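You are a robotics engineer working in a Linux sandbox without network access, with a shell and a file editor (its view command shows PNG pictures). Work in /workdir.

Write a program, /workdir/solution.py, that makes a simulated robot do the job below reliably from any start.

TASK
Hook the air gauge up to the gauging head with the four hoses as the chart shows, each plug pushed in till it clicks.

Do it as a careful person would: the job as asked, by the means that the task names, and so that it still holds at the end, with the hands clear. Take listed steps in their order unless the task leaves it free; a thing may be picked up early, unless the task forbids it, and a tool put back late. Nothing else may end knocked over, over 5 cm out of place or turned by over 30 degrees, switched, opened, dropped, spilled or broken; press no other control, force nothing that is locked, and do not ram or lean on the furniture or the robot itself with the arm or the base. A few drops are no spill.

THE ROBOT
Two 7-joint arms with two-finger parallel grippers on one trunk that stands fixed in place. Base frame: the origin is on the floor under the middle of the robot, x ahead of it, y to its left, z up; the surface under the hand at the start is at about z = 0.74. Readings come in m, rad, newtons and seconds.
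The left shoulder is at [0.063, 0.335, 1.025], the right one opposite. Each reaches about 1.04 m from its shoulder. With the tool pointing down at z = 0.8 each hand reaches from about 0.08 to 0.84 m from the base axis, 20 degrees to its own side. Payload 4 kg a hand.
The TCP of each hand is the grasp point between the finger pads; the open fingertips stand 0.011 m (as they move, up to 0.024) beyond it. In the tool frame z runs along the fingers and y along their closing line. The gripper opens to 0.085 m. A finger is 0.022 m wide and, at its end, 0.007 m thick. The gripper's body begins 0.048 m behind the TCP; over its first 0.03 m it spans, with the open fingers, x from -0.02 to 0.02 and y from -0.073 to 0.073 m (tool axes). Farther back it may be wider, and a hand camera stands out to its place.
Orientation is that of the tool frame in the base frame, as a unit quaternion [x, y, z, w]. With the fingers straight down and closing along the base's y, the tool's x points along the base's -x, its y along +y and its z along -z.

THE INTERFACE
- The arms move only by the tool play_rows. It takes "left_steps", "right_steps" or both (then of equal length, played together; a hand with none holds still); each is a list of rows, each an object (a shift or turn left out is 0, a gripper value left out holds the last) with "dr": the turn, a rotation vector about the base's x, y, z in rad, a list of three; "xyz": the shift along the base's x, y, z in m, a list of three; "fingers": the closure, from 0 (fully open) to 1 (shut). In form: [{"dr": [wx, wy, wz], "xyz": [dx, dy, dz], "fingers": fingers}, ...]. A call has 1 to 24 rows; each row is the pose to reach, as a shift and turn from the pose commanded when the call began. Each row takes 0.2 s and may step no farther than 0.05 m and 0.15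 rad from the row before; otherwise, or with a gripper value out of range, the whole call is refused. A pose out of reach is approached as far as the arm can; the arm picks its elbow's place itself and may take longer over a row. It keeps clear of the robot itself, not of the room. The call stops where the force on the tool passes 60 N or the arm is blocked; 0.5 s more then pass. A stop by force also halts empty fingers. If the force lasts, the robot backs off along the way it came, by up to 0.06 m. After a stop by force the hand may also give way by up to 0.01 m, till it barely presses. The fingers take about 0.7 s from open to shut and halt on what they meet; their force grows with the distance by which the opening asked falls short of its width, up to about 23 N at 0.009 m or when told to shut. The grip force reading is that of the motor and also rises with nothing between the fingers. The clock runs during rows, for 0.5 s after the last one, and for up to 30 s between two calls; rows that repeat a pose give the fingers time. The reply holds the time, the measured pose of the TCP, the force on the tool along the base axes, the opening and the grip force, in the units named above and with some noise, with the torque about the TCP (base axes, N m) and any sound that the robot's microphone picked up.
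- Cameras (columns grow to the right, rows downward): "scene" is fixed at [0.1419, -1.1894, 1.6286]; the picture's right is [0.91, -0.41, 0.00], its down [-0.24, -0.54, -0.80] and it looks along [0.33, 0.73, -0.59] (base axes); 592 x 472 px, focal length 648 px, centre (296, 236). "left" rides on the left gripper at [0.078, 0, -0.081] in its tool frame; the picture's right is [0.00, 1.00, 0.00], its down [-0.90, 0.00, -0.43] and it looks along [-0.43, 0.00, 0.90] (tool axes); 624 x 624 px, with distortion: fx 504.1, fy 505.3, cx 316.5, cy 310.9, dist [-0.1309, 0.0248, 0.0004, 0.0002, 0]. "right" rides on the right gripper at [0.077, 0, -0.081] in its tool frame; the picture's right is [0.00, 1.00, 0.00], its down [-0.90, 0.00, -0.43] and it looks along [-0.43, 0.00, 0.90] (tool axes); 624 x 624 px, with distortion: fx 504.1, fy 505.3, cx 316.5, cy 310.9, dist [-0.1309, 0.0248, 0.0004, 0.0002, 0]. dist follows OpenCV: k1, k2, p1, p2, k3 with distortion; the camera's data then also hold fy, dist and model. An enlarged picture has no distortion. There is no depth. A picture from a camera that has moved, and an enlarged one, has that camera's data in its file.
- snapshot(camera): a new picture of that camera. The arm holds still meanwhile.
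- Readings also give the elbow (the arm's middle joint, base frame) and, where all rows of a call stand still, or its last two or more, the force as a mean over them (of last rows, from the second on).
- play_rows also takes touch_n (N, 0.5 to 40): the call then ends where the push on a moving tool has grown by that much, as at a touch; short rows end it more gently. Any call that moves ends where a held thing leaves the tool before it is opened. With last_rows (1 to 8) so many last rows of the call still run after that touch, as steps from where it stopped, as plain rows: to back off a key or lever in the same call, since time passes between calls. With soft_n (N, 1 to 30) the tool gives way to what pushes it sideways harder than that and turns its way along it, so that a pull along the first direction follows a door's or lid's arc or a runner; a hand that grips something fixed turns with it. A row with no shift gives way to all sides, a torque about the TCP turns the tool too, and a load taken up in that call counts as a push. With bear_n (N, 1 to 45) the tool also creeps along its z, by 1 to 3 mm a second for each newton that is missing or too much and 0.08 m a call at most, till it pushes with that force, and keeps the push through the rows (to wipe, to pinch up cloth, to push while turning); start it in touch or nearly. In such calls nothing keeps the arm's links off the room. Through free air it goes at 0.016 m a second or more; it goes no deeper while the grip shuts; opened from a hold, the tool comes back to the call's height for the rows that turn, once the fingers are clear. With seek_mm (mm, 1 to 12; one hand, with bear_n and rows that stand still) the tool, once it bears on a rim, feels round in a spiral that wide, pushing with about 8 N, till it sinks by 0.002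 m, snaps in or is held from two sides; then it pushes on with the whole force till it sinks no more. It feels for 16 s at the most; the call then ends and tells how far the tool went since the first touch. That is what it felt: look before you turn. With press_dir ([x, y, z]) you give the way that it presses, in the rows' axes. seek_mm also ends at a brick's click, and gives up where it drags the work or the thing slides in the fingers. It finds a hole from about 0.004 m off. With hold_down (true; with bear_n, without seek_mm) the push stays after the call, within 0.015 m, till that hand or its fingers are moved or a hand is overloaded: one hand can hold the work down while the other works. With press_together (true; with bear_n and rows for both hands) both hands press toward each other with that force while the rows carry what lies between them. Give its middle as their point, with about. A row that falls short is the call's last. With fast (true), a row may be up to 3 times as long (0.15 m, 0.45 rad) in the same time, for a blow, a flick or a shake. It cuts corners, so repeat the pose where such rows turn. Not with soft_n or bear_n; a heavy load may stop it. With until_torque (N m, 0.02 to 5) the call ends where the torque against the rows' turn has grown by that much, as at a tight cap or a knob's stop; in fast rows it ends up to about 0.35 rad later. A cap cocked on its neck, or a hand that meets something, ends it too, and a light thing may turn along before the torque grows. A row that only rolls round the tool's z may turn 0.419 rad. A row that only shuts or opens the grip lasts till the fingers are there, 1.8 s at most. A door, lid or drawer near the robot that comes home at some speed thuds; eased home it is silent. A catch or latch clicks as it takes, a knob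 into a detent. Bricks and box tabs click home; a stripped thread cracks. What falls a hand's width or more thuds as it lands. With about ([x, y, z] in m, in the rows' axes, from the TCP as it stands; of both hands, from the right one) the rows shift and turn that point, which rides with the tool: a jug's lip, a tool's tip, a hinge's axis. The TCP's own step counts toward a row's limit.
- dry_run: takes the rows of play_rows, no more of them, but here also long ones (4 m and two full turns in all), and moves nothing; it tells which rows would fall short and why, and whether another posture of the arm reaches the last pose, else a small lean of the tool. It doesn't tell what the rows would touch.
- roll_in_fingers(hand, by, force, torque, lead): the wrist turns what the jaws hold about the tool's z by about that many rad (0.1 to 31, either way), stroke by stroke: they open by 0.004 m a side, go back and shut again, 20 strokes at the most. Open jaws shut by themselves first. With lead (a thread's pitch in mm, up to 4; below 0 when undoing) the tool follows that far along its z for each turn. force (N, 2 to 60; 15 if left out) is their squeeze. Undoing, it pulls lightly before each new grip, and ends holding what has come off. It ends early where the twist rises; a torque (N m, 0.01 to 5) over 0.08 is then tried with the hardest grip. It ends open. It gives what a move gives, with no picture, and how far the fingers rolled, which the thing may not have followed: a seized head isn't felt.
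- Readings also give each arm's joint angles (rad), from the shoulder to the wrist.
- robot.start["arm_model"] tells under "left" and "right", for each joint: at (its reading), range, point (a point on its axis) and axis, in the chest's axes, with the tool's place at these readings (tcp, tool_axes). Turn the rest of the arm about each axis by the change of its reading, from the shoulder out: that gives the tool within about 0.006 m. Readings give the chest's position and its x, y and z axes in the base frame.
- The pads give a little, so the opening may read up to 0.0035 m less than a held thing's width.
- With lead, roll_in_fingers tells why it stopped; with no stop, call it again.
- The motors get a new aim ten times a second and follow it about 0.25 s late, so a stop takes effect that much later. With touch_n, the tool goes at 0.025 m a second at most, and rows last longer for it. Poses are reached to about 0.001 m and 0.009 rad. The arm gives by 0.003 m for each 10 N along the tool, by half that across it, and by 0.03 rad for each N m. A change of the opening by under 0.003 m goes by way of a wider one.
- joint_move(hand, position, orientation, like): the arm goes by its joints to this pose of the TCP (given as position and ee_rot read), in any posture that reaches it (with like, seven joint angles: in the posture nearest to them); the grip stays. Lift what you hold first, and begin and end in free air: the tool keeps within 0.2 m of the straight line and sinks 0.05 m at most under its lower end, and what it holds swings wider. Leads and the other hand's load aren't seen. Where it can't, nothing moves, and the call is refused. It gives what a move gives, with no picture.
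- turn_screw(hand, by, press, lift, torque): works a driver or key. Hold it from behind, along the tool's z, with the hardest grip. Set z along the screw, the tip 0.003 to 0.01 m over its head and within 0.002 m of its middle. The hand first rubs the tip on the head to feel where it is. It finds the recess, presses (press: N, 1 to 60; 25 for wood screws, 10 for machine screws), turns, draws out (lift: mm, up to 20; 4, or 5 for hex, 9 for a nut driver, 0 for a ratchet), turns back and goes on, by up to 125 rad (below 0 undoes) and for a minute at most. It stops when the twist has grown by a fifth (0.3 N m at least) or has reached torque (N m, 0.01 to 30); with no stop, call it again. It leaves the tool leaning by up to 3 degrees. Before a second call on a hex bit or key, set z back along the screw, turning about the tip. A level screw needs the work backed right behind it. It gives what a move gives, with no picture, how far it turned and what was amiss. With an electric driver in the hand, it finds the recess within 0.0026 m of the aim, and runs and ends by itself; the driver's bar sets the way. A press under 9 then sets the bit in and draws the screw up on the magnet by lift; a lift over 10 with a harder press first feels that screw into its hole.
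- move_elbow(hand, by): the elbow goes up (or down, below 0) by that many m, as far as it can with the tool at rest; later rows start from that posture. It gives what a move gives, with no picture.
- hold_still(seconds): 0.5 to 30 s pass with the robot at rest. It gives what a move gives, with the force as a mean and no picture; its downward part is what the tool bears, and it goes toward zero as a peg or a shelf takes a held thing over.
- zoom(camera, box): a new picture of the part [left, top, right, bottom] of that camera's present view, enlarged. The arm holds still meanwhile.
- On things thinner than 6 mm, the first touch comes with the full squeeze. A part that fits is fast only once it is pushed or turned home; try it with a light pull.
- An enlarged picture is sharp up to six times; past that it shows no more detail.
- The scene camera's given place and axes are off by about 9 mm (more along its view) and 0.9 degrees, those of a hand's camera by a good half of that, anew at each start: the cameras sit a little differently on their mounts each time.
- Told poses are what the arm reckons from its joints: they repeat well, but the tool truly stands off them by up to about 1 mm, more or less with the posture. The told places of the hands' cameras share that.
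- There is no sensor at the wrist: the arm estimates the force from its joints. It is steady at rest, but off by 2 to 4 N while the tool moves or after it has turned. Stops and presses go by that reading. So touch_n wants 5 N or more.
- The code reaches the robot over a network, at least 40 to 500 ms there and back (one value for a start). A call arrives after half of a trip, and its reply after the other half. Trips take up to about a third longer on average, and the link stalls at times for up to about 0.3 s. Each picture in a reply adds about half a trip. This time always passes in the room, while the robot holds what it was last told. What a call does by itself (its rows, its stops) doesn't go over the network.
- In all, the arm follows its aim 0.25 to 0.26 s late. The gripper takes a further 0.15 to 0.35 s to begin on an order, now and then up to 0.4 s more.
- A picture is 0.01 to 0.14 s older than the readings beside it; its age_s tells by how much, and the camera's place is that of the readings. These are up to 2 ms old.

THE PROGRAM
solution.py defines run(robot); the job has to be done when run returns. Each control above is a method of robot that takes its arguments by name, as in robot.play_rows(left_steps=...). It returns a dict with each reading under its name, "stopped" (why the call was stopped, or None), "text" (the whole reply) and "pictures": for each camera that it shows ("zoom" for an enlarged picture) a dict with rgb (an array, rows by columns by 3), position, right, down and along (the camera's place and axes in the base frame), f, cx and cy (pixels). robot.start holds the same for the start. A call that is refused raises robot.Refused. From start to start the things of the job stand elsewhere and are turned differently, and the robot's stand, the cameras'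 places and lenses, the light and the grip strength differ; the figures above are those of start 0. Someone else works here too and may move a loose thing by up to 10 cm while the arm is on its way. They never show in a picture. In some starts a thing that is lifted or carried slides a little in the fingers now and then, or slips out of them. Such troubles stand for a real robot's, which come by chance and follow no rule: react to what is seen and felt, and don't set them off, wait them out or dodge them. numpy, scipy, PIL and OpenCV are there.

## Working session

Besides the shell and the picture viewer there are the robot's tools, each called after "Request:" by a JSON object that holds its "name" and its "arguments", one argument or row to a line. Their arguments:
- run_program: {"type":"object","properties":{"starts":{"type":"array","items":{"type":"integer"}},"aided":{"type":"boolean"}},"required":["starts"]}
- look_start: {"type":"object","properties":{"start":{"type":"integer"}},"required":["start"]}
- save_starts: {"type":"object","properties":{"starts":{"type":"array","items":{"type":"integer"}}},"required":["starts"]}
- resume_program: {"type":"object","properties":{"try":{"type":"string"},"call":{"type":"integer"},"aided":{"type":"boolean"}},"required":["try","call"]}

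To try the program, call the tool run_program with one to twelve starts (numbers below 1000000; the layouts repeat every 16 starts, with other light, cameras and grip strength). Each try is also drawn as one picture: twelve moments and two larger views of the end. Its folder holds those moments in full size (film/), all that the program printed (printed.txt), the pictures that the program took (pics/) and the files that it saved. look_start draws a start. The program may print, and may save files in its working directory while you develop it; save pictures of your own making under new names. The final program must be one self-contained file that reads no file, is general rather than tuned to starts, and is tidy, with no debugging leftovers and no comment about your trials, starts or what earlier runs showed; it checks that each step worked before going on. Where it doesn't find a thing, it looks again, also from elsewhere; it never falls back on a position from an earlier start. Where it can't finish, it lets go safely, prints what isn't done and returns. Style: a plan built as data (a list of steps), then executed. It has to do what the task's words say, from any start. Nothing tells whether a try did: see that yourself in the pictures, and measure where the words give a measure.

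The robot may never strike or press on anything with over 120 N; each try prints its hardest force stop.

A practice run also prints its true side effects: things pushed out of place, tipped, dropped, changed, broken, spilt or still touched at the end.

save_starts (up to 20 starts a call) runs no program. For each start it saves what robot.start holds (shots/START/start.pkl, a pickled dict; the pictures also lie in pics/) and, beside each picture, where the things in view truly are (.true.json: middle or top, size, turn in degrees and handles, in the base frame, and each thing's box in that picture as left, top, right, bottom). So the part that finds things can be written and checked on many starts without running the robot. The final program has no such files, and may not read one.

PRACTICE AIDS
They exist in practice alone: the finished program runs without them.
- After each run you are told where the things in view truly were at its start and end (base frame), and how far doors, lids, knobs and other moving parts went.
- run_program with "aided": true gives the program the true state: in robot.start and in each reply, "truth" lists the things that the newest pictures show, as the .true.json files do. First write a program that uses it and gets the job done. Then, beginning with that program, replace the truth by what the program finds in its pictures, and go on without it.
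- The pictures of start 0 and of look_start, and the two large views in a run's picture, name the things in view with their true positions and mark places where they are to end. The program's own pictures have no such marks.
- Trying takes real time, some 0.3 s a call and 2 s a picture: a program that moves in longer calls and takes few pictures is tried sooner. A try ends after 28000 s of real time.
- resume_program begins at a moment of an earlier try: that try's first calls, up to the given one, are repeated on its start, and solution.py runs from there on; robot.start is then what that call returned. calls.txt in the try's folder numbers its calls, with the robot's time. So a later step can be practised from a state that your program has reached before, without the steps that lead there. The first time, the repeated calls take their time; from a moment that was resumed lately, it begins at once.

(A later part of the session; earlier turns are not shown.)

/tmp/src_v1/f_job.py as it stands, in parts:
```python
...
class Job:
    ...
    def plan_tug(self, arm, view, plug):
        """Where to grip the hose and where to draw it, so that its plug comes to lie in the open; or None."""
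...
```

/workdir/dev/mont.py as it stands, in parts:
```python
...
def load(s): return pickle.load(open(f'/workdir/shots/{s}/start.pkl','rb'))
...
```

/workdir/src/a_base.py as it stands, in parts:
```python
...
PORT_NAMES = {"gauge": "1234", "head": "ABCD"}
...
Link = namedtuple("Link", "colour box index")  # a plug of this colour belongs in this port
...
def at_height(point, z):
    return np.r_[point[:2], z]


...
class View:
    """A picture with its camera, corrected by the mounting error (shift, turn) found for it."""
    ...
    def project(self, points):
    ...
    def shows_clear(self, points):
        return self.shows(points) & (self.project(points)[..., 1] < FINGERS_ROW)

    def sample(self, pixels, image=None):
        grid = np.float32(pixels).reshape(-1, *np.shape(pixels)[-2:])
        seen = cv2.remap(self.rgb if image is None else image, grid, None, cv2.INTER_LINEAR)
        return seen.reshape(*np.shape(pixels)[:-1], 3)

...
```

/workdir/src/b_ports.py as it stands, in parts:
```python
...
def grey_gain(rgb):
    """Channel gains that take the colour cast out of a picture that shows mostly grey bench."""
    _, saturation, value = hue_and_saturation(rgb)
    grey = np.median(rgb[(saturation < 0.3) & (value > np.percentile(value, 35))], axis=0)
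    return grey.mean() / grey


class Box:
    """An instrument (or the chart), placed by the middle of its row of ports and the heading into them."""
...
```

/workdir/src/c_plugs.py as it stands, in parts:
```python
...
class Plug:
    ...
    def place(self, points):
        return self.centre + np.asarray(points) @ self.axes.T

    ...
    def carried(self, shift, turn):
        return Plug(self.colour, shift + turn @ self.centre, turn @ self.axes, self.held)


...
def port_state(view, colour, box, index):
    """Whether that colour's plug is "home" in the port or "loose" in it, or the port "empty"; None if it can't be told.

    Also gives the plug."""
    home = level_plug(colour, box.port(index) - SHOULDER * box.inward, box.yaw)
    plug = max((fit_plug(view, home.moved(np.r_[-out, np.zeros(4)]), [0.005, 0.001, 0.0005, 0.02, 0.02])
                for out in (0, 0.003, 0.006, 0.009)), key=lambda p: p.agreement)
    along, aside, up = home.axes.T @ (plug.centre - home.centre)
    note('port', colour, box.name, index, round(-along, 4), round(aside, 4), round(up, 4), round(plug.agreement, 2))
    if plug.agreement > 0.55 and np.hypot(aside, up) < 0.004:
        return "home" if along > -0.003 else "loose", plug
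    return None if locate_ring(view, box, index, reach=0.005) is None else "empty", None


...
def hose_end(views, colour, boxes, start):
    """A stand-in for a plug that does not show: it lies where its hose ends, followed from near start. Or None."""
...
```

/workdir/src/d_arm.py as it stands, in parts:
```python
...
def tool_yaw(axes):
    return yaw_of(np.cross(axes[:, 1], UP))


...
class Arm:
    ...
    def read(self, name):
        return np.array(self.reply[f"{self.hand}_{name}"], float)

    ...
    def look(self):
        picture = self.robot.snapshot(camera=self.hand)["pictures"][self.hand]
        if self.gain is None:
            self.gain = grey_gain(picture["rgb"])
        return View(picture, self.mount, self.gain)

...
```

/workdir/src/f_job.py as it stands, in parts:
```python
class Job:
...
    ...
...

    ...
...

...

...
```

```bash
    """Free grips on the plug or on its hose, the nearest to the plug first."""
    places = [(0, plug.place([along, 0, 0]), plug.yaw, PLUG_RADIUS)
              for along in (0, 0.009, -0.009, 0.018, -0.018) if plug.agreement > 0.5]
    places += [(k, hose[k], yaw_of(hose[k - 1] - hose[k + 1]), HOSE_RADIUS) for k in range(2, len(hose) - 1)
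               if colour_at([view], hose[k - 1:k + 2], plug.colour).min() > 0.5]
    grips = []
    for k, point, yaw, radius in places:
        yaw = np.arctan(np.tan(yaw))
        opening = free_opening(arm, view, point, yaw, 0, max(radius, 0.004))
        if opening:
            grips.append(Grip(k, point, yaw, opening, radius))
    return grips


def dragged(chain, by):
    """Where a limp chain of points comes to lie when its last point is drawn by that shift."""
    chain = np.array(chain)
    lengths = np.linalg.norm(np.diff(chain, axis=0), axis=1)
    for _ in range(12):
        chain[-1] += by / 12
        for k in reversed(range(len(lengths))):
            chain[k] = chain[k + 1] + lengths[k] * unit(chain[k] - chain[k + 1])
    return chain


def clutter_map(view, moving):
    """Points of the bench where a hose or plug shows, except round those points."""
    grid = np.stack(np.meshgrid(np.arange(BENCH_FRONT, 0.85, 0.004),
                                np.arange(-BENCH_HALF_WIDTH, BENCH_HALF_WIDTH, 0.004), BENCH_Z), -1)[:, :, 0]
    points = grid[clutter_at([view], grid)]
    return points[np.linalg.norm(points[:, None] - moving, axis=2).min(1) > 0.015]


def openness(takers, view, clutter, plug):
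    """Up to 1: how freely one of those arms could take the plug if it lay there."""
    pose, shape = on_bench(pad_place(plug), plug.yaw, LEAN), hand_shape(OPENING)
    reach = max((min(arm.clearance(pose, shape) / 0.03, (1.75 - arm.side * plug.yaw) / 0.8)
                 for arm in takers if arm.reaches(pose)), default=0.0)
    room = np.linalg.norm(clutter - plug.centre, axis=1).min(initial=1.0) / 0.045
    edge = min(plug.centre[0] - BENCH_FRONT - 0.06, BENCH_HALF_WIDTH - 0.06 - abs(plug.centre[1])) / 0.06
    return min(reach, room, edge, 1.0 if view.shows_clear(plug.centre) else 0.7)


def plan_tug(arm, takers, view, plug, anchor, spent):
    """A grip, and the pose to draw it to, so that the plug comes to lie where a taker gets at it; or None.

    anchor: where the hose's other end is plugged in, if it is. spent: places not to be gripped again."""
    hose = follow_hose([view], plug)
    body = np.array([at_height(plug.place([along, 0, 0]), hose[0, 2]) for along in (0.025, 0.012, 0, -0.012)])
    grips = [grip for grip in tug_grips(arm, view, plug, hose)
             if all(np.linalg.norm(grip.point - place) > 0.025 for place in spent)]
    options = []
    for grip in grips[:7:3]:
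        clutter = clutter_map(view, np.vstack([body, hose[:grip.rank + 12]]))
        start = on_bench(grip.point, grip.yaw, 0)
        for way, length in product(np.arange(0, 6.28, np.pi / 6), (0.05, 0.09, 0.14, 0.2)):
            by = length * heading(way)
            goal = grip.point + by
            taut = anchor is not None and np.linalg.norm(goal - anchor) > HOSE_LENGTH - 0.08 - 0.01 * grip.rank
            if taut or goal[0] < BENCH_FRONT + 0.05:
                continue
            limp = dragged(np.vstack([body[2], hose[:grip.rank + 1]]), by)
            if_limp = openness(takers, view, clutter, level_plug(plug.colour, limp[0], yaw_of(limp[0] - limp[1])))
            snags = np.linalg.norm(clutter[:, None] - np.linspace(grip.point, goal, 12)[2:], axis=2) < 0.012
            for turn in (0, -0.7, 0.7, -1.4, 1.4) if grip.rank < 4 else (0, -0.7, 0.7):
                end = on_bench(goal, grip.yaw + turn, 0)
                if all(arm.fits(pose, grip.opening) for pose in between([start, end], 0.05)):
                    spin = Rot.from_euler("z", turn).as_matrix()
                    if_stiff = openness(takers, view, clutter, plug.carried(goal - spin @ grip.point, spin))
                    outlook = [if_stiff] if grip.rank < 4 else [if_stiff, if_limp]
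                    cost = 2 * length + 0.25 * abs(turn) + 0.04 * grip.rank + 0.3 * snags.any()
                    options.append((2 * np.mean(outlook) + min(outlook) - cost, grip, end))
    best = max(options, key=lambda option: option[0], default=None)
    note('tug', len(hose), [g.rank for g in grips], plug.centre.round(3), round(plug.yaw, 2), best and (round(best[0], 2), best[1].rank, best[1].point.round(3), (best[2][0] - best[1].point).round(3)[:2], round(tool_yaw(best[2][1]) - best[1].yaw, 2)))
    return best and best[1:]
E
cat > src/f_job.py <<'E'


class Job:
    """What is known about the bench, and the actions that the plan is made of."""

    def __init__(self, robot):
        self.arms = [Arm(robot, hand) for hand in SIDE]
        self.labels = {name: [[], [], [], []] for name in PORT_NAMES}
        self.chart, self.links = {}, []
        self.home, self.loose = set(), {}  # links whose plug is clicked home; plugs that sit loose in a link's port
        self.last_seen = {}

    def use(self, arm):
        """Clears the bench for this arm."""
        for other in self.arms:
            if other is not arm:
                other.park()
        return arm

    def nearest_first(self, arms, point):
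        return sorted(arms, key=lambda arm: -arm.side * point[1])

    def port_of(self, link):
        return self.arms[0].boxes[link.box].port(link.index)

    def takers(self, link):
        """The arms that can push a plug into the link's port."""
        return [arm for arm in self.arms if arm.roll_for(link, usual_hold(link.colour)) is not None]

    def open_links(self):
        return [link for link in self.links if link not in self.home]

    # Getting to know the bench

    def get_ready(self, arm):
        position, axes = arm.pose
        arm.go((np.array([arm.rest[0][0], position[1], max(position[2], 1.1)]), axes), arm.rest, step=0.04)
        arm.park()

    def survey(self, arm):
        """Finds both instruments, and calibrates the hand camera on their ports."""
        views, found = [], {}
        for x, y, lean in OVERVIEWS:
            view = self.use(arm).look_from((np.array([x, y * arm.side, 0.98]), tool_axes(0, lean)))
            if view:
                views.append(view)
                found = {**find_boxes(view), **found}
                arm.boxes.update(found)
            if len(found) == 2:
                break
        else:
            raise Trouble("the gauge and the head were not both found")
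        gap = (found["gauge"].port(3) + found["head"].port(0)) / 2
        near = max(found.values(), key=lambda box: arm.side * box.middle[1]).middle
        for distance in (0.26, 0.31):
            for target, angles in [(gap, angles) for angles in CALIBRATION_ANGLES] + [(near, (0, 0.25, 0))]:
                pose = aimed_at(target + 0.015 * UP, tool_axes(*angles), distance)
                if arm.fits(pose, FULL_OPENING, 0.03) and arm.travel(pose):
                    views.append(arm.look())
            for _ in range(2):
                arm.mount, found, spread = adjust(views, found, arm.mount)
            arm.boxes.update(found)
            note('survey', len(views), arm.mount, spread, {n: (b.middle, round(b.yaw, 3)) for n, b in found.items()})
            if spread < 0.0015:
                break
        else:
            raise Trouble("the hand camera could not be calibrated")
        for name, box in found.items():
            self.labels[name] = [old + new for old, new in zip(self.labels[name], port_labels(views, box))]

    def study_chart(self):
        for arm, (y, yaw, lean) in product(self.arms[::-1], CHART_VIEWS):
            view = self.use(arm).look_from((np.array([0.45, y * arm.side, 1.05]), tool_axes(yaw * arm.side, lean)))
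            reading = view and read_chart(view, self.labels)
            note('chart', reading and (reading[0], reading[1].middle))
            if reading:
                self.chart = reading[0]
                for each in self.arms:
                    each.boxes["chart"] = reading[1]
                return
        raise Trouble("the chart could not be read")

    def look_out(self, arm, lookout):
        x, y, yaw = lookout
        return self.use(arm).look_from((np.array([x, y * arm.side, 1.03]), tool_axes(yaw * arm.side, 0.1)))

    def order_hoses(self):
        """Hoses that lie on others come first, then those before the ports; each with its nearer port first."""
        over, seen = {colour: set() for colour in COLOURS}, {colour: [] for colour in COLOURS}
        for arm in self.arms[::-1]:
            views = [view for view in (self.look_out(arm, lookout) for lookout in LOOKOUTS[:3]) if view]
            for view, colour in product(views, COLOURS):
                for plug in self.free_plugs(view, colour, SURE):
                    over[colour] |= lying_over(views, plug)
                    seen[colour].append(plug.centre)
        front = (self.arms[0].boxes["gauge"].middle + self.arms[0].boxes["head"].middle) / 2 - [0.15, 0, 0]
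        self.last_seen = {colour: min(seen[colour], key=lambda p: abs(p[1]), default=front) for colour in COLOURS}
        left = sorted(COLOURS, key=lambda colour: np.linalg.norm(self.last_seen[colour] - front))
        note('order', over, self.last_seen)
        while left:
            colour = min(left, key=lambda c: len(over[c].intersection(left)))
            left.remove(colour)
            self.links += sorted((Link(colour, *port) for port in self.chart[colour].items()),
                                 key=lambda link: abs((self.port_of(link) - self.last_seen[colour])[1]))

    # Taking a plug

    def anchor(self, colour):
        """The middle of a plug of that colour that is in its port, or None."""
        return next((self.port_of(link) - SHOULDER * self.arms[0].boxes[link.box].inward
                     for link in [*self.home, *self.loose] if link.colour == colour), None)

    def free_plugs(self, view, colour, least, near=None):
        """The plugs of that colour that the view shows with that agreement, without one that is in its port."""
        anchor = self.anchor(colour)
        return [plug for plug in lying_plugs(view, colour, near) if plug.agreement > least and (
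            anchor is None
            or np.linalg.norm(view.project(anchor) - view.project(plug.centre)) > 0.015 * view.scale(anchor))]

    def find(self, colour):
        """Free plugs of that colour: looks where one was last seen, then all over the bench, then along the hose."""
        hint, views = self.last_seen[colour], []

        def rank(place):
            arm, (x, y, yaw) = place
            return yaw != 0, arm.side * hint[1] < 0, np.hypot(x + 0.08 - hint[0], y * arm.side - hint[1])

        for arm, lookout in sorted(product(self.arms, LOOKOUTS), key=rank):
            view = self.look_out(arm, lookout)
            if view:
                views.append(view)
                plugs = self.free_plugs(view, colour, 0.45)
                note('find', arm.hand, lookout, [(p.centre.round(3), round(p.yaw, 2), round(p.agreement, 2)) for p in plugs])
                if any(plug.agreement > SURE for plug in plugs):
                    return plugs
        anchor = self.anchor(colour)
        end = hose_end(views, colour, self.arms[0].boxes.values(), hint if anchor is None else anchor)
        note('EV hose end', end and (end.centre.round(3), round(end.yaw, 2)))
        if end is None:
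            raise Trouble("the hose was not found")
        return [end]

    def same_plug(self, view, plug):
        """That plug in a new view, if it shows about where it was; or None."""
        plugs = self.free_plugs(view, plug.colour, 0.55, plug.centre)
        return min(plugs, key=lambda other: np.linalg.norm(other.centre - plug.centre), default=None)

    def take(self, arm, plug):
        """Looks at the plug from close by and takes it, if the fingers have room. Tells whether it holds it."""
        self.use(arm).open_to(OPENING)
        for _ in range(3):
            if not arm.travel(raised(on_bench(pad_place(plug), plug.yaw, LEAN), HOVER)):
                return False
            view = arm.look()
            before, plug = plug, self.same_plug(view, plug)
            note('hover', plug and (plug.centre.round(4), round(plug.yaw, 2), round(plug.agreement, 2)))
            if plug is None or not arm.fits(on_bench(pad_place(plug), plug.yaw, LEAN), OPENINGS[1]):
                return False
            self.last_seen[plug.colour] = plug.centre
            if np.linalg.norm(plug.centre - before.centre) < 0.012 and plug.axis @ before.axis > 0.98:
                for point in (pad_place(plug, shift) for shift in (0, -0.004, 0.002)):
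                    opening = free_opening(arm, view, point, plug.yaw, LEAN, PLUG_RADIUS)
                    if opening:
                        return arm.grip(on_bench(point, plug.yaw, LEAN), opening, PLUG_RADIUS)
                return False
            note('EV moved', (plug.centre - before.centre).round(3))
        return False

    def tug(self, link, plug, spent):
        """Draws a plug that can't be taken where it lies into the open."""
        for arm, back in product(self.nearest_first(self.arms, plug.centre), (0.0, 0.07)):
            position, axes = aimed_at(plug.centre - back * plug.axis, tool_axes(0, 0, 0.15 * arm.side), 0.34)
            pose = np.array([np.clip(position[0], 0.33, 0.68), position[1], 1.0]), axes
            view = arm.fits(pose, OPENING, 0.015) and self.use(arm).look_from(pose)
            if not view:
                continue
            plug = self.same_plug(view, plug) or plug
            plan = plan_tug(arm, self.takers(link), view, plug, self.anchor(link.colour), spent)
            if not plan:
                continue
            grip, end = plan
            start = on_bench(grip.point, grip.yaw, 0)
            spent.append(grip.point)
            arm.open_to(grip.opening)
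            if arm.travel(raised(start, HOVER)) and arm.grip(start, grip.opening, grip.radius):
                arm.go(raised(start, 0.025), raised(end, 0.025), raised(end, 0.003))
                arm.let_go(grip.opening)
                self.last_seen[link.colour] = plug.centre + end[0] - start[0]
            return

    def take_from_port(self, link):
        """Takes hold of a plug that sits loose in its port and draws it out. Gives the arm that has it, or None."""
        plug, held = self.loose.pop(link), usual_hold(link.colour)
        arm = self.use(self.nearest_first(self.takers(link), plug.centre)[0])
        box = arm.boxes[link.box]
        pose = at_port(box, plug.centre + SHOULDER * box.inward, held, 0, arm.roll_for(link, held))
        self.last_seen[link.colour] = plug.centre
        arm.open_to(OPENING)
        if arm.travel((pose[0] - 0.045 * pose[1][:, 2], pose[1])) and arm.go(pose, step=0.01):
            arm.open_to(0)
            note('EV from port', arm.read('opening'))
            if arm.holds(PLUG_RADIUS):
                arm.put_down_at = on_bench(plug.centre - 0.09 * box.inward, box.yaw, LEAN)
                arm.shift(-box.inward, np.arange(0.004, 0.033, 0.004))
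                return arm
            arm.let_go()
        return None

    def fetch(self, link):
        """Gets a plug of the link's colour into a hand that can bring it to the port, and gives that arm."""
        takers, tried, spent = self.takers(link), [], []
        if not takers:
            raise Trouble("the port is out of reach")
        arm = self.take_from_port(link) if link in self.loose else None
        if arm:
            return arm
        for _ in range(9):
            plugs = sorted(self.find(link.colour), key=lambda plug: np.linalg.norm(plug.centre - self.port_of(link)))
            chances = [(arm, plug) for plug in plugs for arm in self.nearest_first(takers, plug.centre)
                       if arm.fits(on_bench(pad_place(plug), plug.yaw, LEAN), OPENINGS[1]) and plug.agreement > 0
                       and all(np.linalg.norm(plug.centre - place) > 0.01 for place in tried)]
            if chances:
                arm, plug = chances[0]
                if self.take(arm, plug):
                    return arm
                note('take', arm.hand, 'failed')
                tried.append(plug.centre)
            else:
                self.tug(link, max(plugs, key=lambda plug: plug.agreement), spent)
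                tried.clear()
        raise Trouble("the plug could not be taken")

    # Plugging in

    def push_home(self, arm, box, port, held):
        """With the plug lined up before the port, enters and pushes straight till it clicks. Tells whether it did."""
        def out():
            position, axes = arm.pose
            return box.inward @ (port - position - axes @ held.centre) - SHOULDER

        axes = arm.pose[1]
        arm.shift(box.inward, np.arange(0.002, out() - 0.003, 0.002), touch_n=12)
        note('enter', round(out(), 4), arm.read('ft_force'), bool(arm.reply['stopped']))
        for force in PUSHES:
            if arm.heard_click() or not (-0.004 < out() < 0.0095 and arm.holds(PLUG_RADIUS)):
                break
            arm.press(force * box.inward, axes)
            note('press', force, round(out(), 4), arm.read('ft_force'), arm.reply.get('heard'))
        clicked = arm.heard_click()
        note('push', 'snap' if clicked else 'none')
        arm.press(np.zeros(3), axes)
        return clicked

    def plug_in(self, arm, link):
        """Carries the held plug to its port, pushes it in and lets go. Tells whether it clicked."""
        box, held = arm.boxes[link.box], usual_hold(link.colour)
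        port, roll, aims = box.port(link.index), arm.roll_for(link, held), list(AIMS)
        if not arm.travel(at_port(box, port, held, STANDOFF, roll), trailing=True):
            return False
        for _ in AIMS:
            if not arm.holds(PLUG_RADIUS):
                break
            (position, axes), view = arm.pose, arm.look_at_fingertips()
            seen = held_plug(view, held.carried(position, axes))
            expected, held = held, seen.carried(-axes.T @ position, axes.T)
            ring = locate_ring(view, box, link.index, size=0.0055, reach=0.006)
            port, roll = port if ring is None else ring, arm.roll_for(link, held)
            note('held', held.centre * 1000, round(np.degrees(np.arcsin((tool_axes(0, LEAN) @ held.axis)[2])), 1), round(seen.agreement, 2), None if ring is None else (ring - box.port(link.index)) * 1000, roll and round(roll, 2))
            if seen.agreement < 0.5 or roll is None or held.centre[2] > FINGERTIP + 0.001:
                break
            if np.linalg.norm(held.centre - expected.centre) < 0.005 and held.axis @ expected.axis > 0.995:
                aim = port + np.array(aims.pop(0)) @ [box.leftward, UP]
                if arm.go(at_port(box, aim, held, TIP - SHOULDER + 0.003, roll), step=0.012) \
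                        and self.push_home(arm, box, port, held):
                    arm.let_go()
                    return True
                arm.shift(-box.inward, np.arange(0.004, 0.025, 0.004))
            if not arm.go(at_port(box, port, held, STANDOFF, roll), step=0.012):
                break
        return False

    def inspect(self, arm, links, view=None):
        """Looks at the ports of these links on one instrument till it can tell what is in each, and notes that.

        Gives the links that it could not tell about."""
        box = arm.boxes[links[0].box]
        for angles in [None] * (view is not None) + PORT_ANGLES:
            if angles:
                target = np.mean([box.port(link.index) for link in links], 0) - 0.01 * box.inward
                view = self.use(arm).look_from(aimed_at(target, tool_axes(box.yaw + angles[0], *angles[1:]), 0.23))
            states = {link: port_state(view, link.colour, box, link.index) for link in links if view}
            for link, (state, plug) in states.items():
                if state != 'home': note('EV port', link.colour, link.box, state)
                if state:
                    self.home.discard(link)
                    self.loose.pop(link, None)
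                    links = [other for other in links if other != link]
                if state == "home":
                    self.home.add(link)
                elif state == "loose":
                    self.loose[link] = plug
            if not links:
                break
        return links

    def connect(self, link):
        for _ in range(4):
            arm = self.fetch(link)
            if self.plug_in(arm, link):
                self.home.add(link)
                self.inspect(arm, [link], arm.look())
            else:
                arm.put_down()
                if self.inspect(arm, [link]):
                    self.relocate(link.box)
            if link in self.home:
                return
        raise Trouble("the plug did not click home")

    def relocate(self, name):
        """Surveys anew if that instrument no longer stands where it did."""
        arm = self.nearest_first(self.arms, self.arms[0].boxes[name].middle)[0]
        for x, y, lean in OVERVIEWS[:2]:
            view = self.use(arm).look_from((np.array([x, y * arm.side, 0.98]), tool_axes(0, lean)))
            box = view and find_boxes(view).get(name)
            if box and np.linalg.norm(box.middle - arm.boxes[name].middle) > 0.008:
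                note('EV relocate')
                for each in self.arms:
                    each.boxes[name] = box
                    self.survey(each)
                return

    def check_ports(self):
        for name, arm in zip(PORT_NAMES, self.arms):
            self.inspect(arm, [link for link in self.links if link.box == name])

    def let_go(self):
        for arm in self.arms:
            arm.put_down()

    def clear_hands(self):
        for arm in sorted(self.arms, key=lambda arm: arm.is_at(arm.rest)):
            arm.put_down()
            arm.park()


def describe(link):
    return f"plug the {link.colour} hose into port {PORT_NAMES[link.box][link.index]} of the {link.box}"


def preparation(job):
    return ([Step(f"get the {arm.hand} arm ready", job.get_ready, [arm]) for arm in job.arms]
            + [Step(f"survey the instruments with the {arm.hand} camera", job.survey, [arm]) for arm in job.arms]
            + [Step("read the chart", job.study_chart, []), Step("choose the order", job.order_hoses, [])])


def connection(job):
    return ([Step(describe(link), job.connect, [link]) for link in job.open_links()]
            + [Step("check all ports", job.check_ports, [])])


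def execute(step, robot):
    """Does the step, and tells whether it worked."""
    note('STEP', step.words)
    try:
        step.action(*step.arguments)
        return True
    except (Trouble, robot.Refused) as trouble:
        print(f"Could not {step.words}: {trouble}.")
        return False


def run(robot):
    job = Job(robot)
    clear_hands = Step("clear the hands", job.clear_hands, [])
    prepared = all(execute(step, robot) or execute(step, robot) for step in preparation(job))
    for _ in range(ROUNDS):
        for step in connection(job) if prepared and job.open_links() else []:
            if not execute(step, robot):
                execute(clear_hands, robot)
    execute(clear_hands, robot)
    undone = [describe(link) for link in job.open_links()] if prepared else ["connect the hoses"]
    print(f"Not done: {'; '.join(undone)}." if undone else "All eight plugs are home.")
E
python - <<'E'
f='/workdir/src/a_base.py'; s=open(f).read()
s=s.replace('''def unit(v):''','''Step = namedtuple("Step", "words action arguments")
Link = namedtuple("Link", "colour box index")  # a plug of this colour belongs in this port
Grip = namedtuple("Grip", "rank point yaw opening radius")  # rank: centimetres along the hose, 0 on the plug


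class Trouble(Exception):
    """A step could not be done."""


def unit(v):''').replace("(0, 0.45, 0)]\n\n\nStep","(0, 0.45, 0)]\n\nStep")
open(f,'w').write(s)
f='/workdir/src/f_job.py'; s=open(f).read()
s=s.replace('''    def let_go(self):
        for arm in self.arms:
            arm.put_down()

''','')
open(f,'w').write(s)
E
cat > dev/mk.sh <<'E'
#!/bin/bash
# mk.sh [tail files]: dev build.  mk.sh final: the clean build
cd /workdir; S="src/a_base.py src/b_ports.py src/c_plugs.py src/c2_chart.py src/d_arm.py src/e_tug.py src/f_job.py"
if [ "$1" = final ]; then cat $S | grep -v -E "^\s*(if [^:]*: )?note\(" > solution.py; else cat $S "$@" > solution.py; fi
python -c "import solution"; rm -rf __pycache__
E
dev/mk.sh final; awk 'length>120{print FILENAME": "FNR": "length}' solution.py; python -m pyflakes solution.py 2>&1 | head; cat dev/t_plug.py | head -50
```

```text
solution.py: 413: 124
solution.py: 424: 121
python3.13: No module named pyflakes
import pickle,time,glob
exec(open('src/a_base.py').read()+open('src/b_ports.py').read()+open('src/c_plugs.py').read()+open('dev/ov.py').read())
np.set_printoptions(suppress=True,linewidth=200,precision=1)
cal=pickle.load(open('dev/cal.pkl','rb')); E=[]; bad=[]; false=[]; miss=0
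for s in [1,2,3,5,6,8,11,13]:
    log=pickle.load(open(f'runs/005_start{s}/log.pkl','rb'))
    T={(t['name'],tuple(t['centre'])):t for e in log for t in e[2]['truth'] if 'plug' in t['name']}
    for k,(tag,h,r,last) in enumerate(log):
        v=View(r['pictures'][h],*cal[s,h][:2]); t0=time.time(); hit=set()
        for c in COLOURS:
            for p in lying_plugs(v,c):
                if not v.shows(p.centre+np.outer([-0.04,0.04],p.axis),2).all(): continue
                key=min((k for k in T if k[0].startswith(c)),key=lambda k:np.linalg.norm(k[1]-p.centre)); t=T[key]
                e=(p.centre-t['centre'])*1000; dy=(np.degrees(p.yaw)-(t['yaw']+90 if t['yaw']<0 else t['yaw']-90)+180)%360-180
                if np.linalg.norm(e)>20: false.append((p.score,p.agreement,p.centre[0]))
                elif np.linalg.norm(e)>6 or abs(dy)>6: bad.append(overlay(v,p))
                else: E.append(np.r_[p.axes.T@e,dy,np.degrees(np.arcsin(p.axis[2])),p.score*100,p.agreement*100]); hit.add(key)
        if tag=='top':
            for t in r['truth']:
                if 'plug' in t['name'] and (t['name'],tuple(t['centre'])) not in hit and v.shows(t['centre'],60): miss+=1
E=np.array(E); print(len(E),'bad',len(bad),'miss',miss,'false',len(false)); print(np.percentile(E,[0,5,50,95,100],axis=0)); print((np.array(sorted(false)[::-1][:8])*100).T)
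if bad: sheet(bad[::max(1,len(bad)//10)][:10],5)
```

```bash
cd /workdir; python - <<'E'
def sub(f, a, b):
    s=open(f).read(); assert a in s, (f,a); open(f,'w').write(s.replace(a,b,1))
sub('src/c_plugs.py','''    """Whether that colour's plug is "home" in the port or "loose" in it, or the port "empty"; None if it can't be told.

    Also gives the plug."""''','''    """What is in the port ("home" or "loose": a plug of that colour; "empty"; None: unclear), and that plug."""''')
E
dev/mk.sh final; awk 'length>120{print FNR": "$0}' solution.py
cat > dev/load.py <<'E'
import pickle,re,glob,time,types
exec(''.join(open('src/'+f).read() for f in 'a_base.py b_ports.py c_plugs.py c2_chart.py d_arm.py e_tug.py f_job.py'.split()))
np.set_printoptions(suppress=True,linewidth=220,precision=3)
def note(*a):
    if LOUD: print(*a)
LOUD=True
nums=lambda s:[float(x) for x in re.findall(r'-?\d+\.?\d*(?:e-?\d+)?',s)]
class Run:
    def __init__(s,name):
        s.name=name; s.L=pickle.load(open(f'runs/{name}/log.pkl','rb')); N=open(f'runs/{name}/notes.txt').read().split('\n')
        s.job=Job(types.SimpleNamespace(start=s.L[0][2])); sv=[l for l in N if re.match(r'\[\d+ \d+\] survey',l)]
        ch=next(l for l in N if '] chart (' in l); cm=nums(ch[ch.rindex('(['):])
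        for arm,l in zip(s.job.arms,sv):
            l=l[l.index('survey'):]; arm.mount=np.array(nums(l[l.index('['):l.index(']')]))
            for n in PORT_NAMES:
                v=nums(l[l.index(f"'{n}'"):])[:4]; arm.boxes[n]=Box(n,v[:3],v[3])
            arm.boxes['chart']=Box('chart',cm,-0.5)
            arm.gain=grey_gain(next(e[2]['pictures'][arm.hand]['rgb'] for e in s.L if e[0]=='snapshot' and e[1]['camera']==arm.hand))
    def view(s,c):
        while s.L[c-1][0] not in('snapshot','zoom'): c-=1
        arm=next(a for a in s.job.arms if a.hand==s.L[c-1][1]['camera'])
        return arm,View(list(s.L[c-1][2]['pictures'].values())[0],arm.mount,arm.gain)
def img(v): return np.ascontiguousarray(np.clip(v.rgb,0,255).astype(np.uint8)[...,::-1])
def line(im,v,P,col,w=1): cv2.polylines(im,[np.int32(v.project(np.array(P)))],False,col,w,cv2.LINE_AA)
def sheet(ims,cols,size,out='/tmp/a.png'):
    ims=[cv2.resize(i,(size,size),interpolation=cv2.INTER_AREA) for i in ims]
    while len(ims)%cols: ims.append(np.zeros_like(ims[0]))
    cv2.imwrite(out,np.vstack([np.hstack(ims[i:i+cols]) for i in range(0,len(ims),cols)]))
E
cat > dev/t_tug.py <<'E'
exec(open('dev/load.py').read())
cases=[('009_start7',108,'red',Link('red','head',2),Link('red','gauge',0)),('009_start0',132,'yellow',Link('yellow','gauge',2),Link('yellow','head',3)),
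('010_start17',163,'yellow',Link('yellow','gauge',2),Link('yellow','head',3)),('010_start18',219,'blue',Link('blue','gauge',1),Link('blue','head',0)),('010_start18',235,'blue',Link('blue','gauge',1),Link('blue','head',0)),
('010_start21',155,'green',Link('green','head',1),Link('green','gauge',3)),('010_start21',273,'yellow',Link('yellow','gauge',2),Link('yellow','head',3)),
('010_start24',209,'red',Link('red','head',2),Link('red','gauge',0)),('010_start24',244,'red',Link('red','head',2),Link('red','gauge',0)),('010_start24',339,'red',Link('red','head',2),Link('red','gauge',0)),
('010_start27',159,'yellow',None,Link('yellow','gauge',2)),('010_start27',142,'yellow',None,Link('yellow','gauge',2))]
ims=[];R=None
for name,c,col,done,link in cases:
    if R is None or R.name!=name: R=Run(name)
    job=R.job; job.home={done} if done else set(); arm,v=R.view(c); t0=time.time()
    plugs=job.free_plugs(v,col,0.45); print(name,c,[(p.centre,round(p.yaw,2),round(p.agreement,2)) for p in plugs], round(time.time()-t0,1))
    im=img(v)
    e=hose_end([v],col,arm.boxes.values(),job.anchor(col) if done else np.array([0.5,0.3,0.74]))
    if e: line(im,v,[e.place([-0.02,0,0]),e.place([0.02,0,0])],(255,0,255),2)
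    if plugs:
        t0=time.time(); plan=plan_tug(arm,job.takers(link),v,plugs[0],job.anchor(col),[]); print('   t',round(time.time()-t0,1))
        if plan:
            g,end=plan; goal=at_height(end[0],g.point[2]); line(im,v,[g.point,goal],(255,255,255),2)
            spin=Rot.from_euler('z',tool_yaw(end[1])-g.yaw).as_matrix(); q=plugs[0].carried(goal-spin@g.point,spin)
            line(im,v,[q.place([-0.02,0,0]),q.place([0.027,0,0])],(255,255,0),6)
    ims.append(im)
sheet(ims,4,470)
E
python dev/t_tug.py
```

```text
413:     shifts = np.stack(np.meshgrid(np.arange(-14, 14.1, 0.7), [-0.7, 0, 0.7], np.arange(-4, 7, 2)), -1).reshape(-1, 3) / 1000
424:     return max((fit_plug(view, guess, [0.005, 0.002, 0.003, 0.01, 0.1]) for guess in guesses), key=lambda p: p.agreement)
009_start7 108 [(array([ 0.617, -0.246,  0.747]), np.float64(-0.4), np.float64(0.9))] 0.5
tug 28 [4, 5, 6, 7, 8, 14, 15, 16, 17, 18, 19, 20, 21, 22, 23, 24, 25, 26] [ 0.617 -0.246  0.747] -0.4 (np.float64(2.74), 4, array([ 0.557, -0.219,  0.743]), array([-0.043,  0.025]), np.float64(0.0))
   t 3.0
009_start0 132 [(array([0.478, 0.287, 0.747]), np.float64(0.54), np.float64(0.86))] 0.7
tug 28 [6, 7, 8, 9, 10, 11, 12, 13, 14, 15, 16, 17, 18, 19, 20, 21, 22, 23, 24, 25, 26] [0.478 0.287 0.747] 0.54 (np.float64(2.3), 6, array([0.406, 0.241, 0.743]), array([ 0.  , -0.14]), np.float64(0.7))
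   t 2.3
010_start17 163 [(array([0.44 , 0.176, 0.747]), np.float64(0.75), np.float64(0.96))] 0.5
tug 24 [2, 3, 4, 5, 6, 7, 8, 9, 10, 16, 17, 18, 19, 20, 21] [0.44  0.176 0.747] 0.75 (np.float64(2.82), 2, array([0.406, 0.145, 0.743]), array([-0.043,  0.025]), np.float64(0.0))
   t 2.4
010_start18 219 [(array([0.52 , 0.471, 0.747]), np.float64(1.12), np.float64(0.88))] 0.2
tug 28 [6, 7, 8, 9, 10, 11, 12, 13, 14, 15, 16, 17, 18, 19, 20, 21, 22, 23, 24, 25, 26] [0.52  0.471 0.747] 1.12 (np.float64(2.48), 6, array([0.485, 0.393, 0.743]), array([ 0.  , -0.14]), np.float64(0.0))
   t 1.9
010_start18 235 [(array([0.352, 0.452, 0.747]), np.float64(1.92), np.float64(0.9))] 0.4
tug 28 [0, 0, 0, 0, 0, 2, 3, 4, 5, 6, 7, 8, 9, 10, 11, 12, 13, 14, 15, 16, 17, 18, 19, 20, 21, 22, 23, 24, 25] [0.352 0.452 0.747] 1.92 (np.float64(2.64), 0, array([0.352, 0.452, 0.747]), array([ 0.045, -0.078]), np.float64(-0.7))
   t 3.4
010_start21 155 [(array([ 0.402, -0.317,  0.747]), np.float64(-1.12), np.float64(0.94))] 0.4
tug 28 [0, 0, 0, 5, 6, 7, 8, 9, 10, 11, 12, 13, 14, 15, 19, 20, 21, 22, 23, 24, 25, 26] [ 0.402 -0.317  0.747] -1.12 (np.float64(2.9), 0, array([ 0.402, -0.317,  0.747]), array([ 0.  , -0.05]), np.float64(0.0))
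   t 2.5
010_start21 273 [(array([0.514, 0.387, 0.747]), np.float64(0.45), np.float64(0.94))] 0.6
tug 28 [10, 11, 12, 13, 14, 15, 16, 17, 18, 19] [0.514 0.387 0.747] 0.45 (np.float64(2.22), 10, array([0.403, 0.329, 0.743]), array([-0.05,  0.  ]), np.float64(0.0))
   t 2.1
010_start24 209 [(array([ 0.508, -0.283,  0.747]), np.float64(-0.0), np.float64(0.89))] 0.3
tug 28 [9, 10, 11, 12, 13, 14, 15, 16, 17, 18, 26] [ 0.508 -0.283  0.747] -0.0 (np.float64(2.27), 9, array([ 0.394, -0.273,  0.743]), array([-0.043,  0.025]), np.float64(0.0))
   t 2.1
010_start24 244 [(array([ 0.431, -0.195,  0.747]), np.float64(-0.35), np.float64(0.94))] 0.2
tug 28 [0, 9, 10, 11, 12, 13, 14, 15, 16, 17, 24, 25, 26] [ 0.431 -0.195  0.747] -0.35 (np.float64(2.9), 0, array([ 0.448, -0.201,  0.746]), array([-0.025,  0.043]), np.float64(0.0))
   t 2.8
010_start24 339 [(array([ 0.45 , -0.122,  0.747]), np.float64(-0.23), np.float64(0.74))] 0.3
tug 17 [4, 5, 6, 7] [ 0.45  -0.122  0.747] -0.23 (np.float64(1.03), 4, array([ 0.386, -0.106,  0.743]), array([-0. , -0.2]), np.float64(-0.7))
   t 1.4
010_start27 159 [(array([0.496, 0.247, 0.747]), np.float64(0.06), np.float64(0.88)), (array([0.496, 0.261, 0.747]), np.float64(-0.02), np.float64(0.85))] 0.7
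tug 20 [2, 3, 4, 5, 6, 7, 8, 9, 10, 11, 12, 13, 14, 15, 16, 17] [0.496 0.247 0.747] 0.06 (np.float64(2.82), 2, array([0.45 , 0.245, 0.743]), array([-0.025, -0.043]), np.float64(0.0))
   t 3.9
010_start27 142 [(array([0.643, 0.224, 0.747]), np.float64(0.53), np.float64(0.95)), (array([0.611, 0.279, 0.747]), np.float64(0.53), np.float64(0.94))] 0.4
tug 28 [11, 12, 15, 16, 17, 18, 19, 20, 21, 22, 23, 24, 25, 26] [0.643 0.224 0.747] 0.53 (np.float64(1.84), 11, array([0.525, 0.157, 0.743]), array([-0.07 ,  0.121]), np.float64(0.0))
   t 2.7
```

View /tmp/a.png

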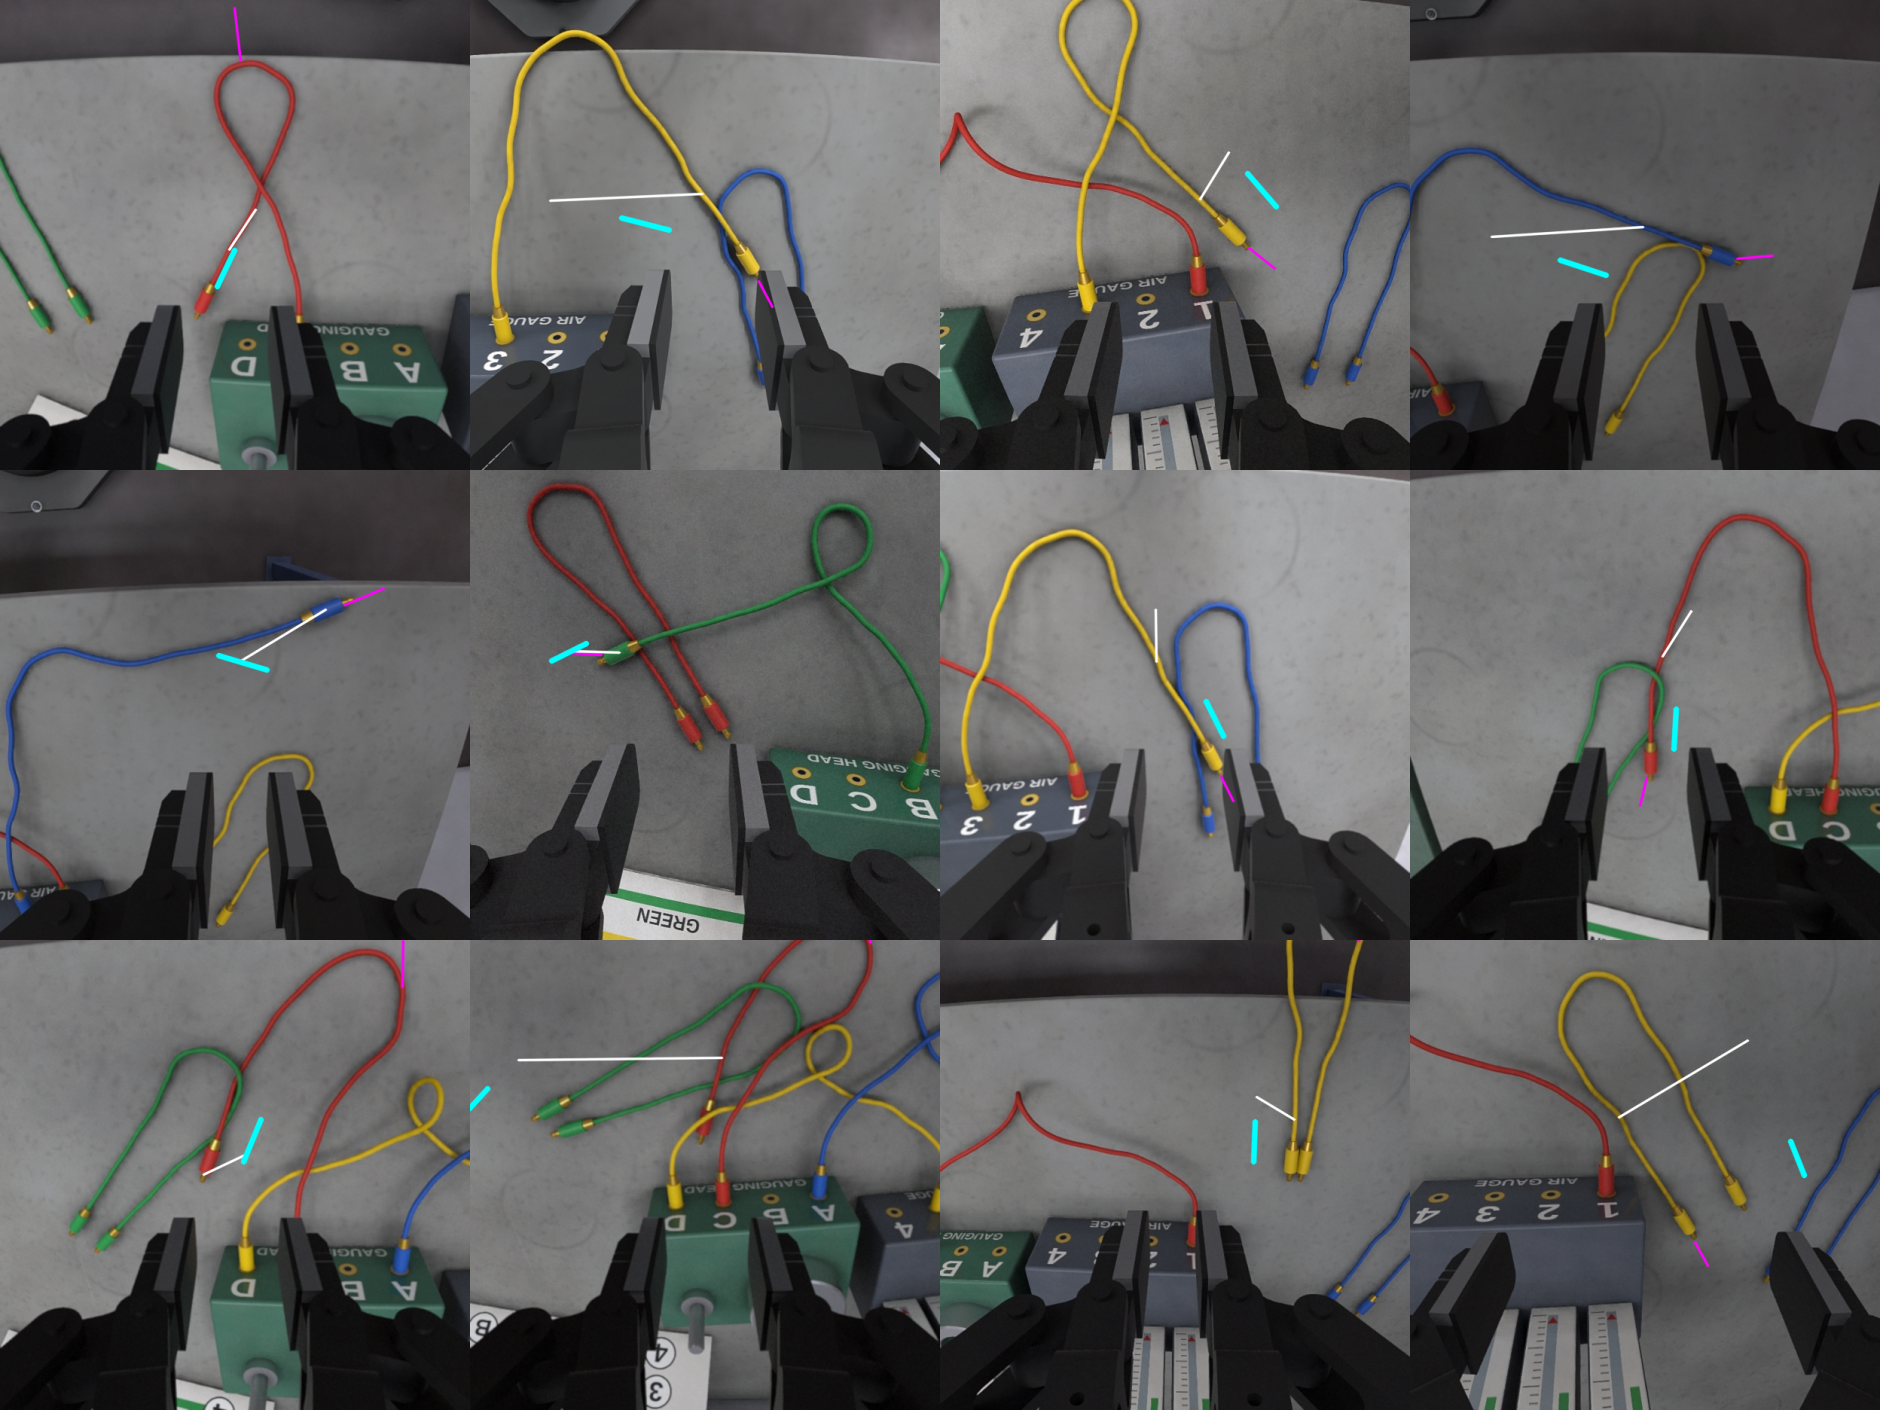

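```bash
cd /workdir; cat > dev/t_edge.py <<'E'
exec(open('dev/load.py').read())
ims=[]
for d in sorted(glob.glob('runs/010*')):
    R=Run(d[5:]); idx=[i+1 for i,e in enumerate(R.L[:90]) if e[0]=='snapshot']
    plan=np.zeros((451,201,3)); cnt=np.zeros((451,201,1))
    for c in idx:
        arm,v=R.view(c)
        if v.told_axes[2,2]>-0.9: continue
        a,b=np.meshgrid(np.arange(201)*0.004+0.1,np.arange(451)*0.004-0.9); P=np.stack([a,b,0*a+0.74],-1)
        ok=v.shows_clear(P)[...,None]; plan+=ok*v.sample(v.project(P)); cnt+=ok
    im=np.uint8(np.clip(plan/np.maximum(cnt,1)*1.3,0,255))[...,::-1].copy()
    for x in (0.2,0.3,0.4): cv2.line(im,(int((x-0.1)/0.004),0),(int((x-0.1)/0.004),450),(0,255,255),1)
    for y in (-0.6,0.6): cv2.line(im,(0,int((y+0.9)/0.004)),(200,int((y+0.9)/0.004)),(0,255,255),1)
    cv2.putText(im,d[-2:],(100,20),0,0.6,(255,255,255),2); ims.append(im[:,:170])
    print(d[-2:],[(b.middle[:2]) for b in arm.boxes.values()])
cv2.imwrite('/tmp/a.png',np.hstack(ims))
E
python dev/t_edge.py
```

```text
17 [array([0.488, 0.065]), array([ 0.51 , -0.176]), array([ 0.736, -0.379])]
18 [array([0.661, 0.104]), array([ 0.626, -0.127]), array([ 0.813, -0.406])]
19 [array([0.613, 0.135]), array([ 0.594, -0.113]), array([ 0.838, -0.332])]
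20 [array([0.589, 0.135]), array([ 0.555, -0.112]), array([ 0.834, -0.386])]
21 [array([0.531, 0.168]), array([ 0.502, -0.067]), array([ 0.714, -0.277])]
22 [array([0.505, 0.203]), array([ 0.583, -0.027]), array([ 0.849, -0.221])]
24 [array([0.536, 0.163]), array([ 0.527, -0.077]), array([ 0.775, -0.319])]
25 [array([0.559, 0.169]), array([ 0.52, -0.06]), array([ 0.706, -0.343])]
26 [array([0.507, 0.072]), array([ 0.518, -0.168]), array([ 0.79 , -0.465])]
27 [array([0.58 , 0.066]), array([ 0.6  , -0.167]), array([ 0.879, -0.403])]
28 [array([0.616, 0.078]), array([ 0.604, -0.169]), array([ 0.866, -0.39 ])]
29 [array([0.548, 0.114]), array([ 0.525, -0.117]), array([ 0.823, -0.319])]
```

View /tmp/a.png

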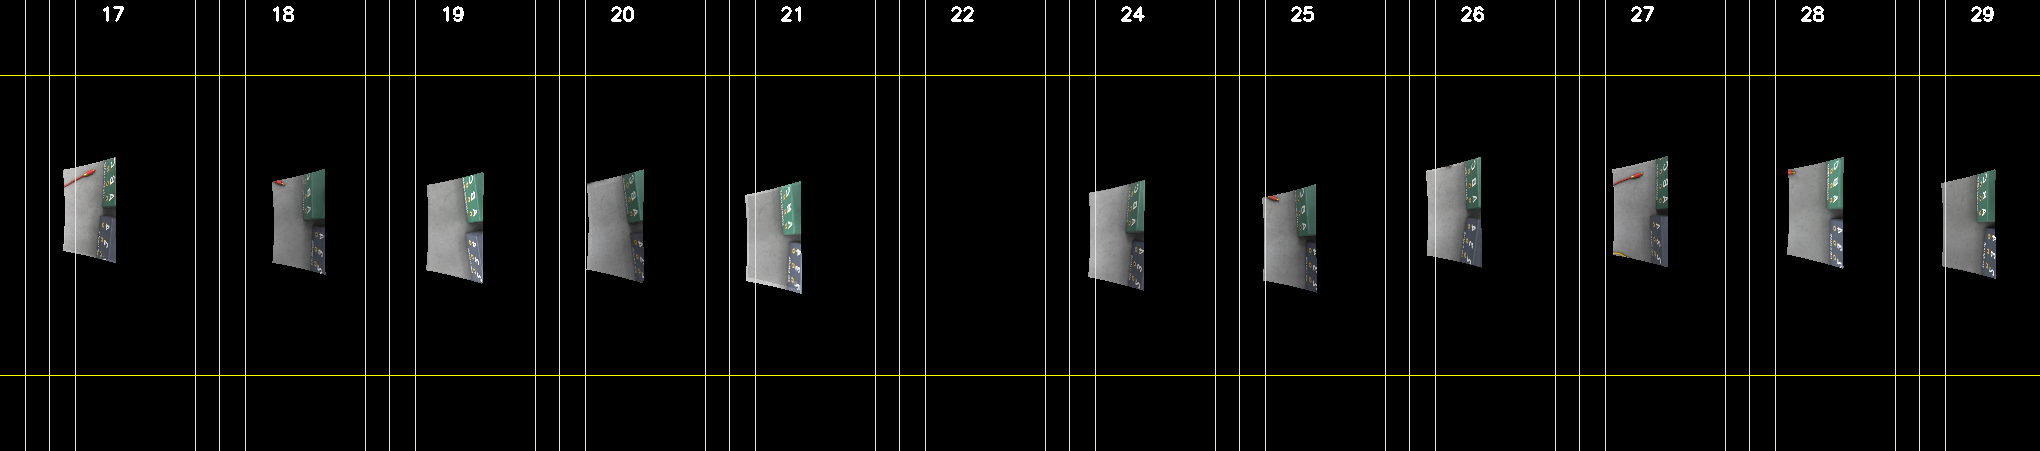

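```bash
cd /workdir; sed -i 's/if v.told_axes\[2,2\]>-0.9: continue/if v.told_axes[2,2]>-0.84 or c<52: continue/; s/^    print.*//' dev/t_edge.py; python dev/t_edge.py
```

```text
(no output)
```

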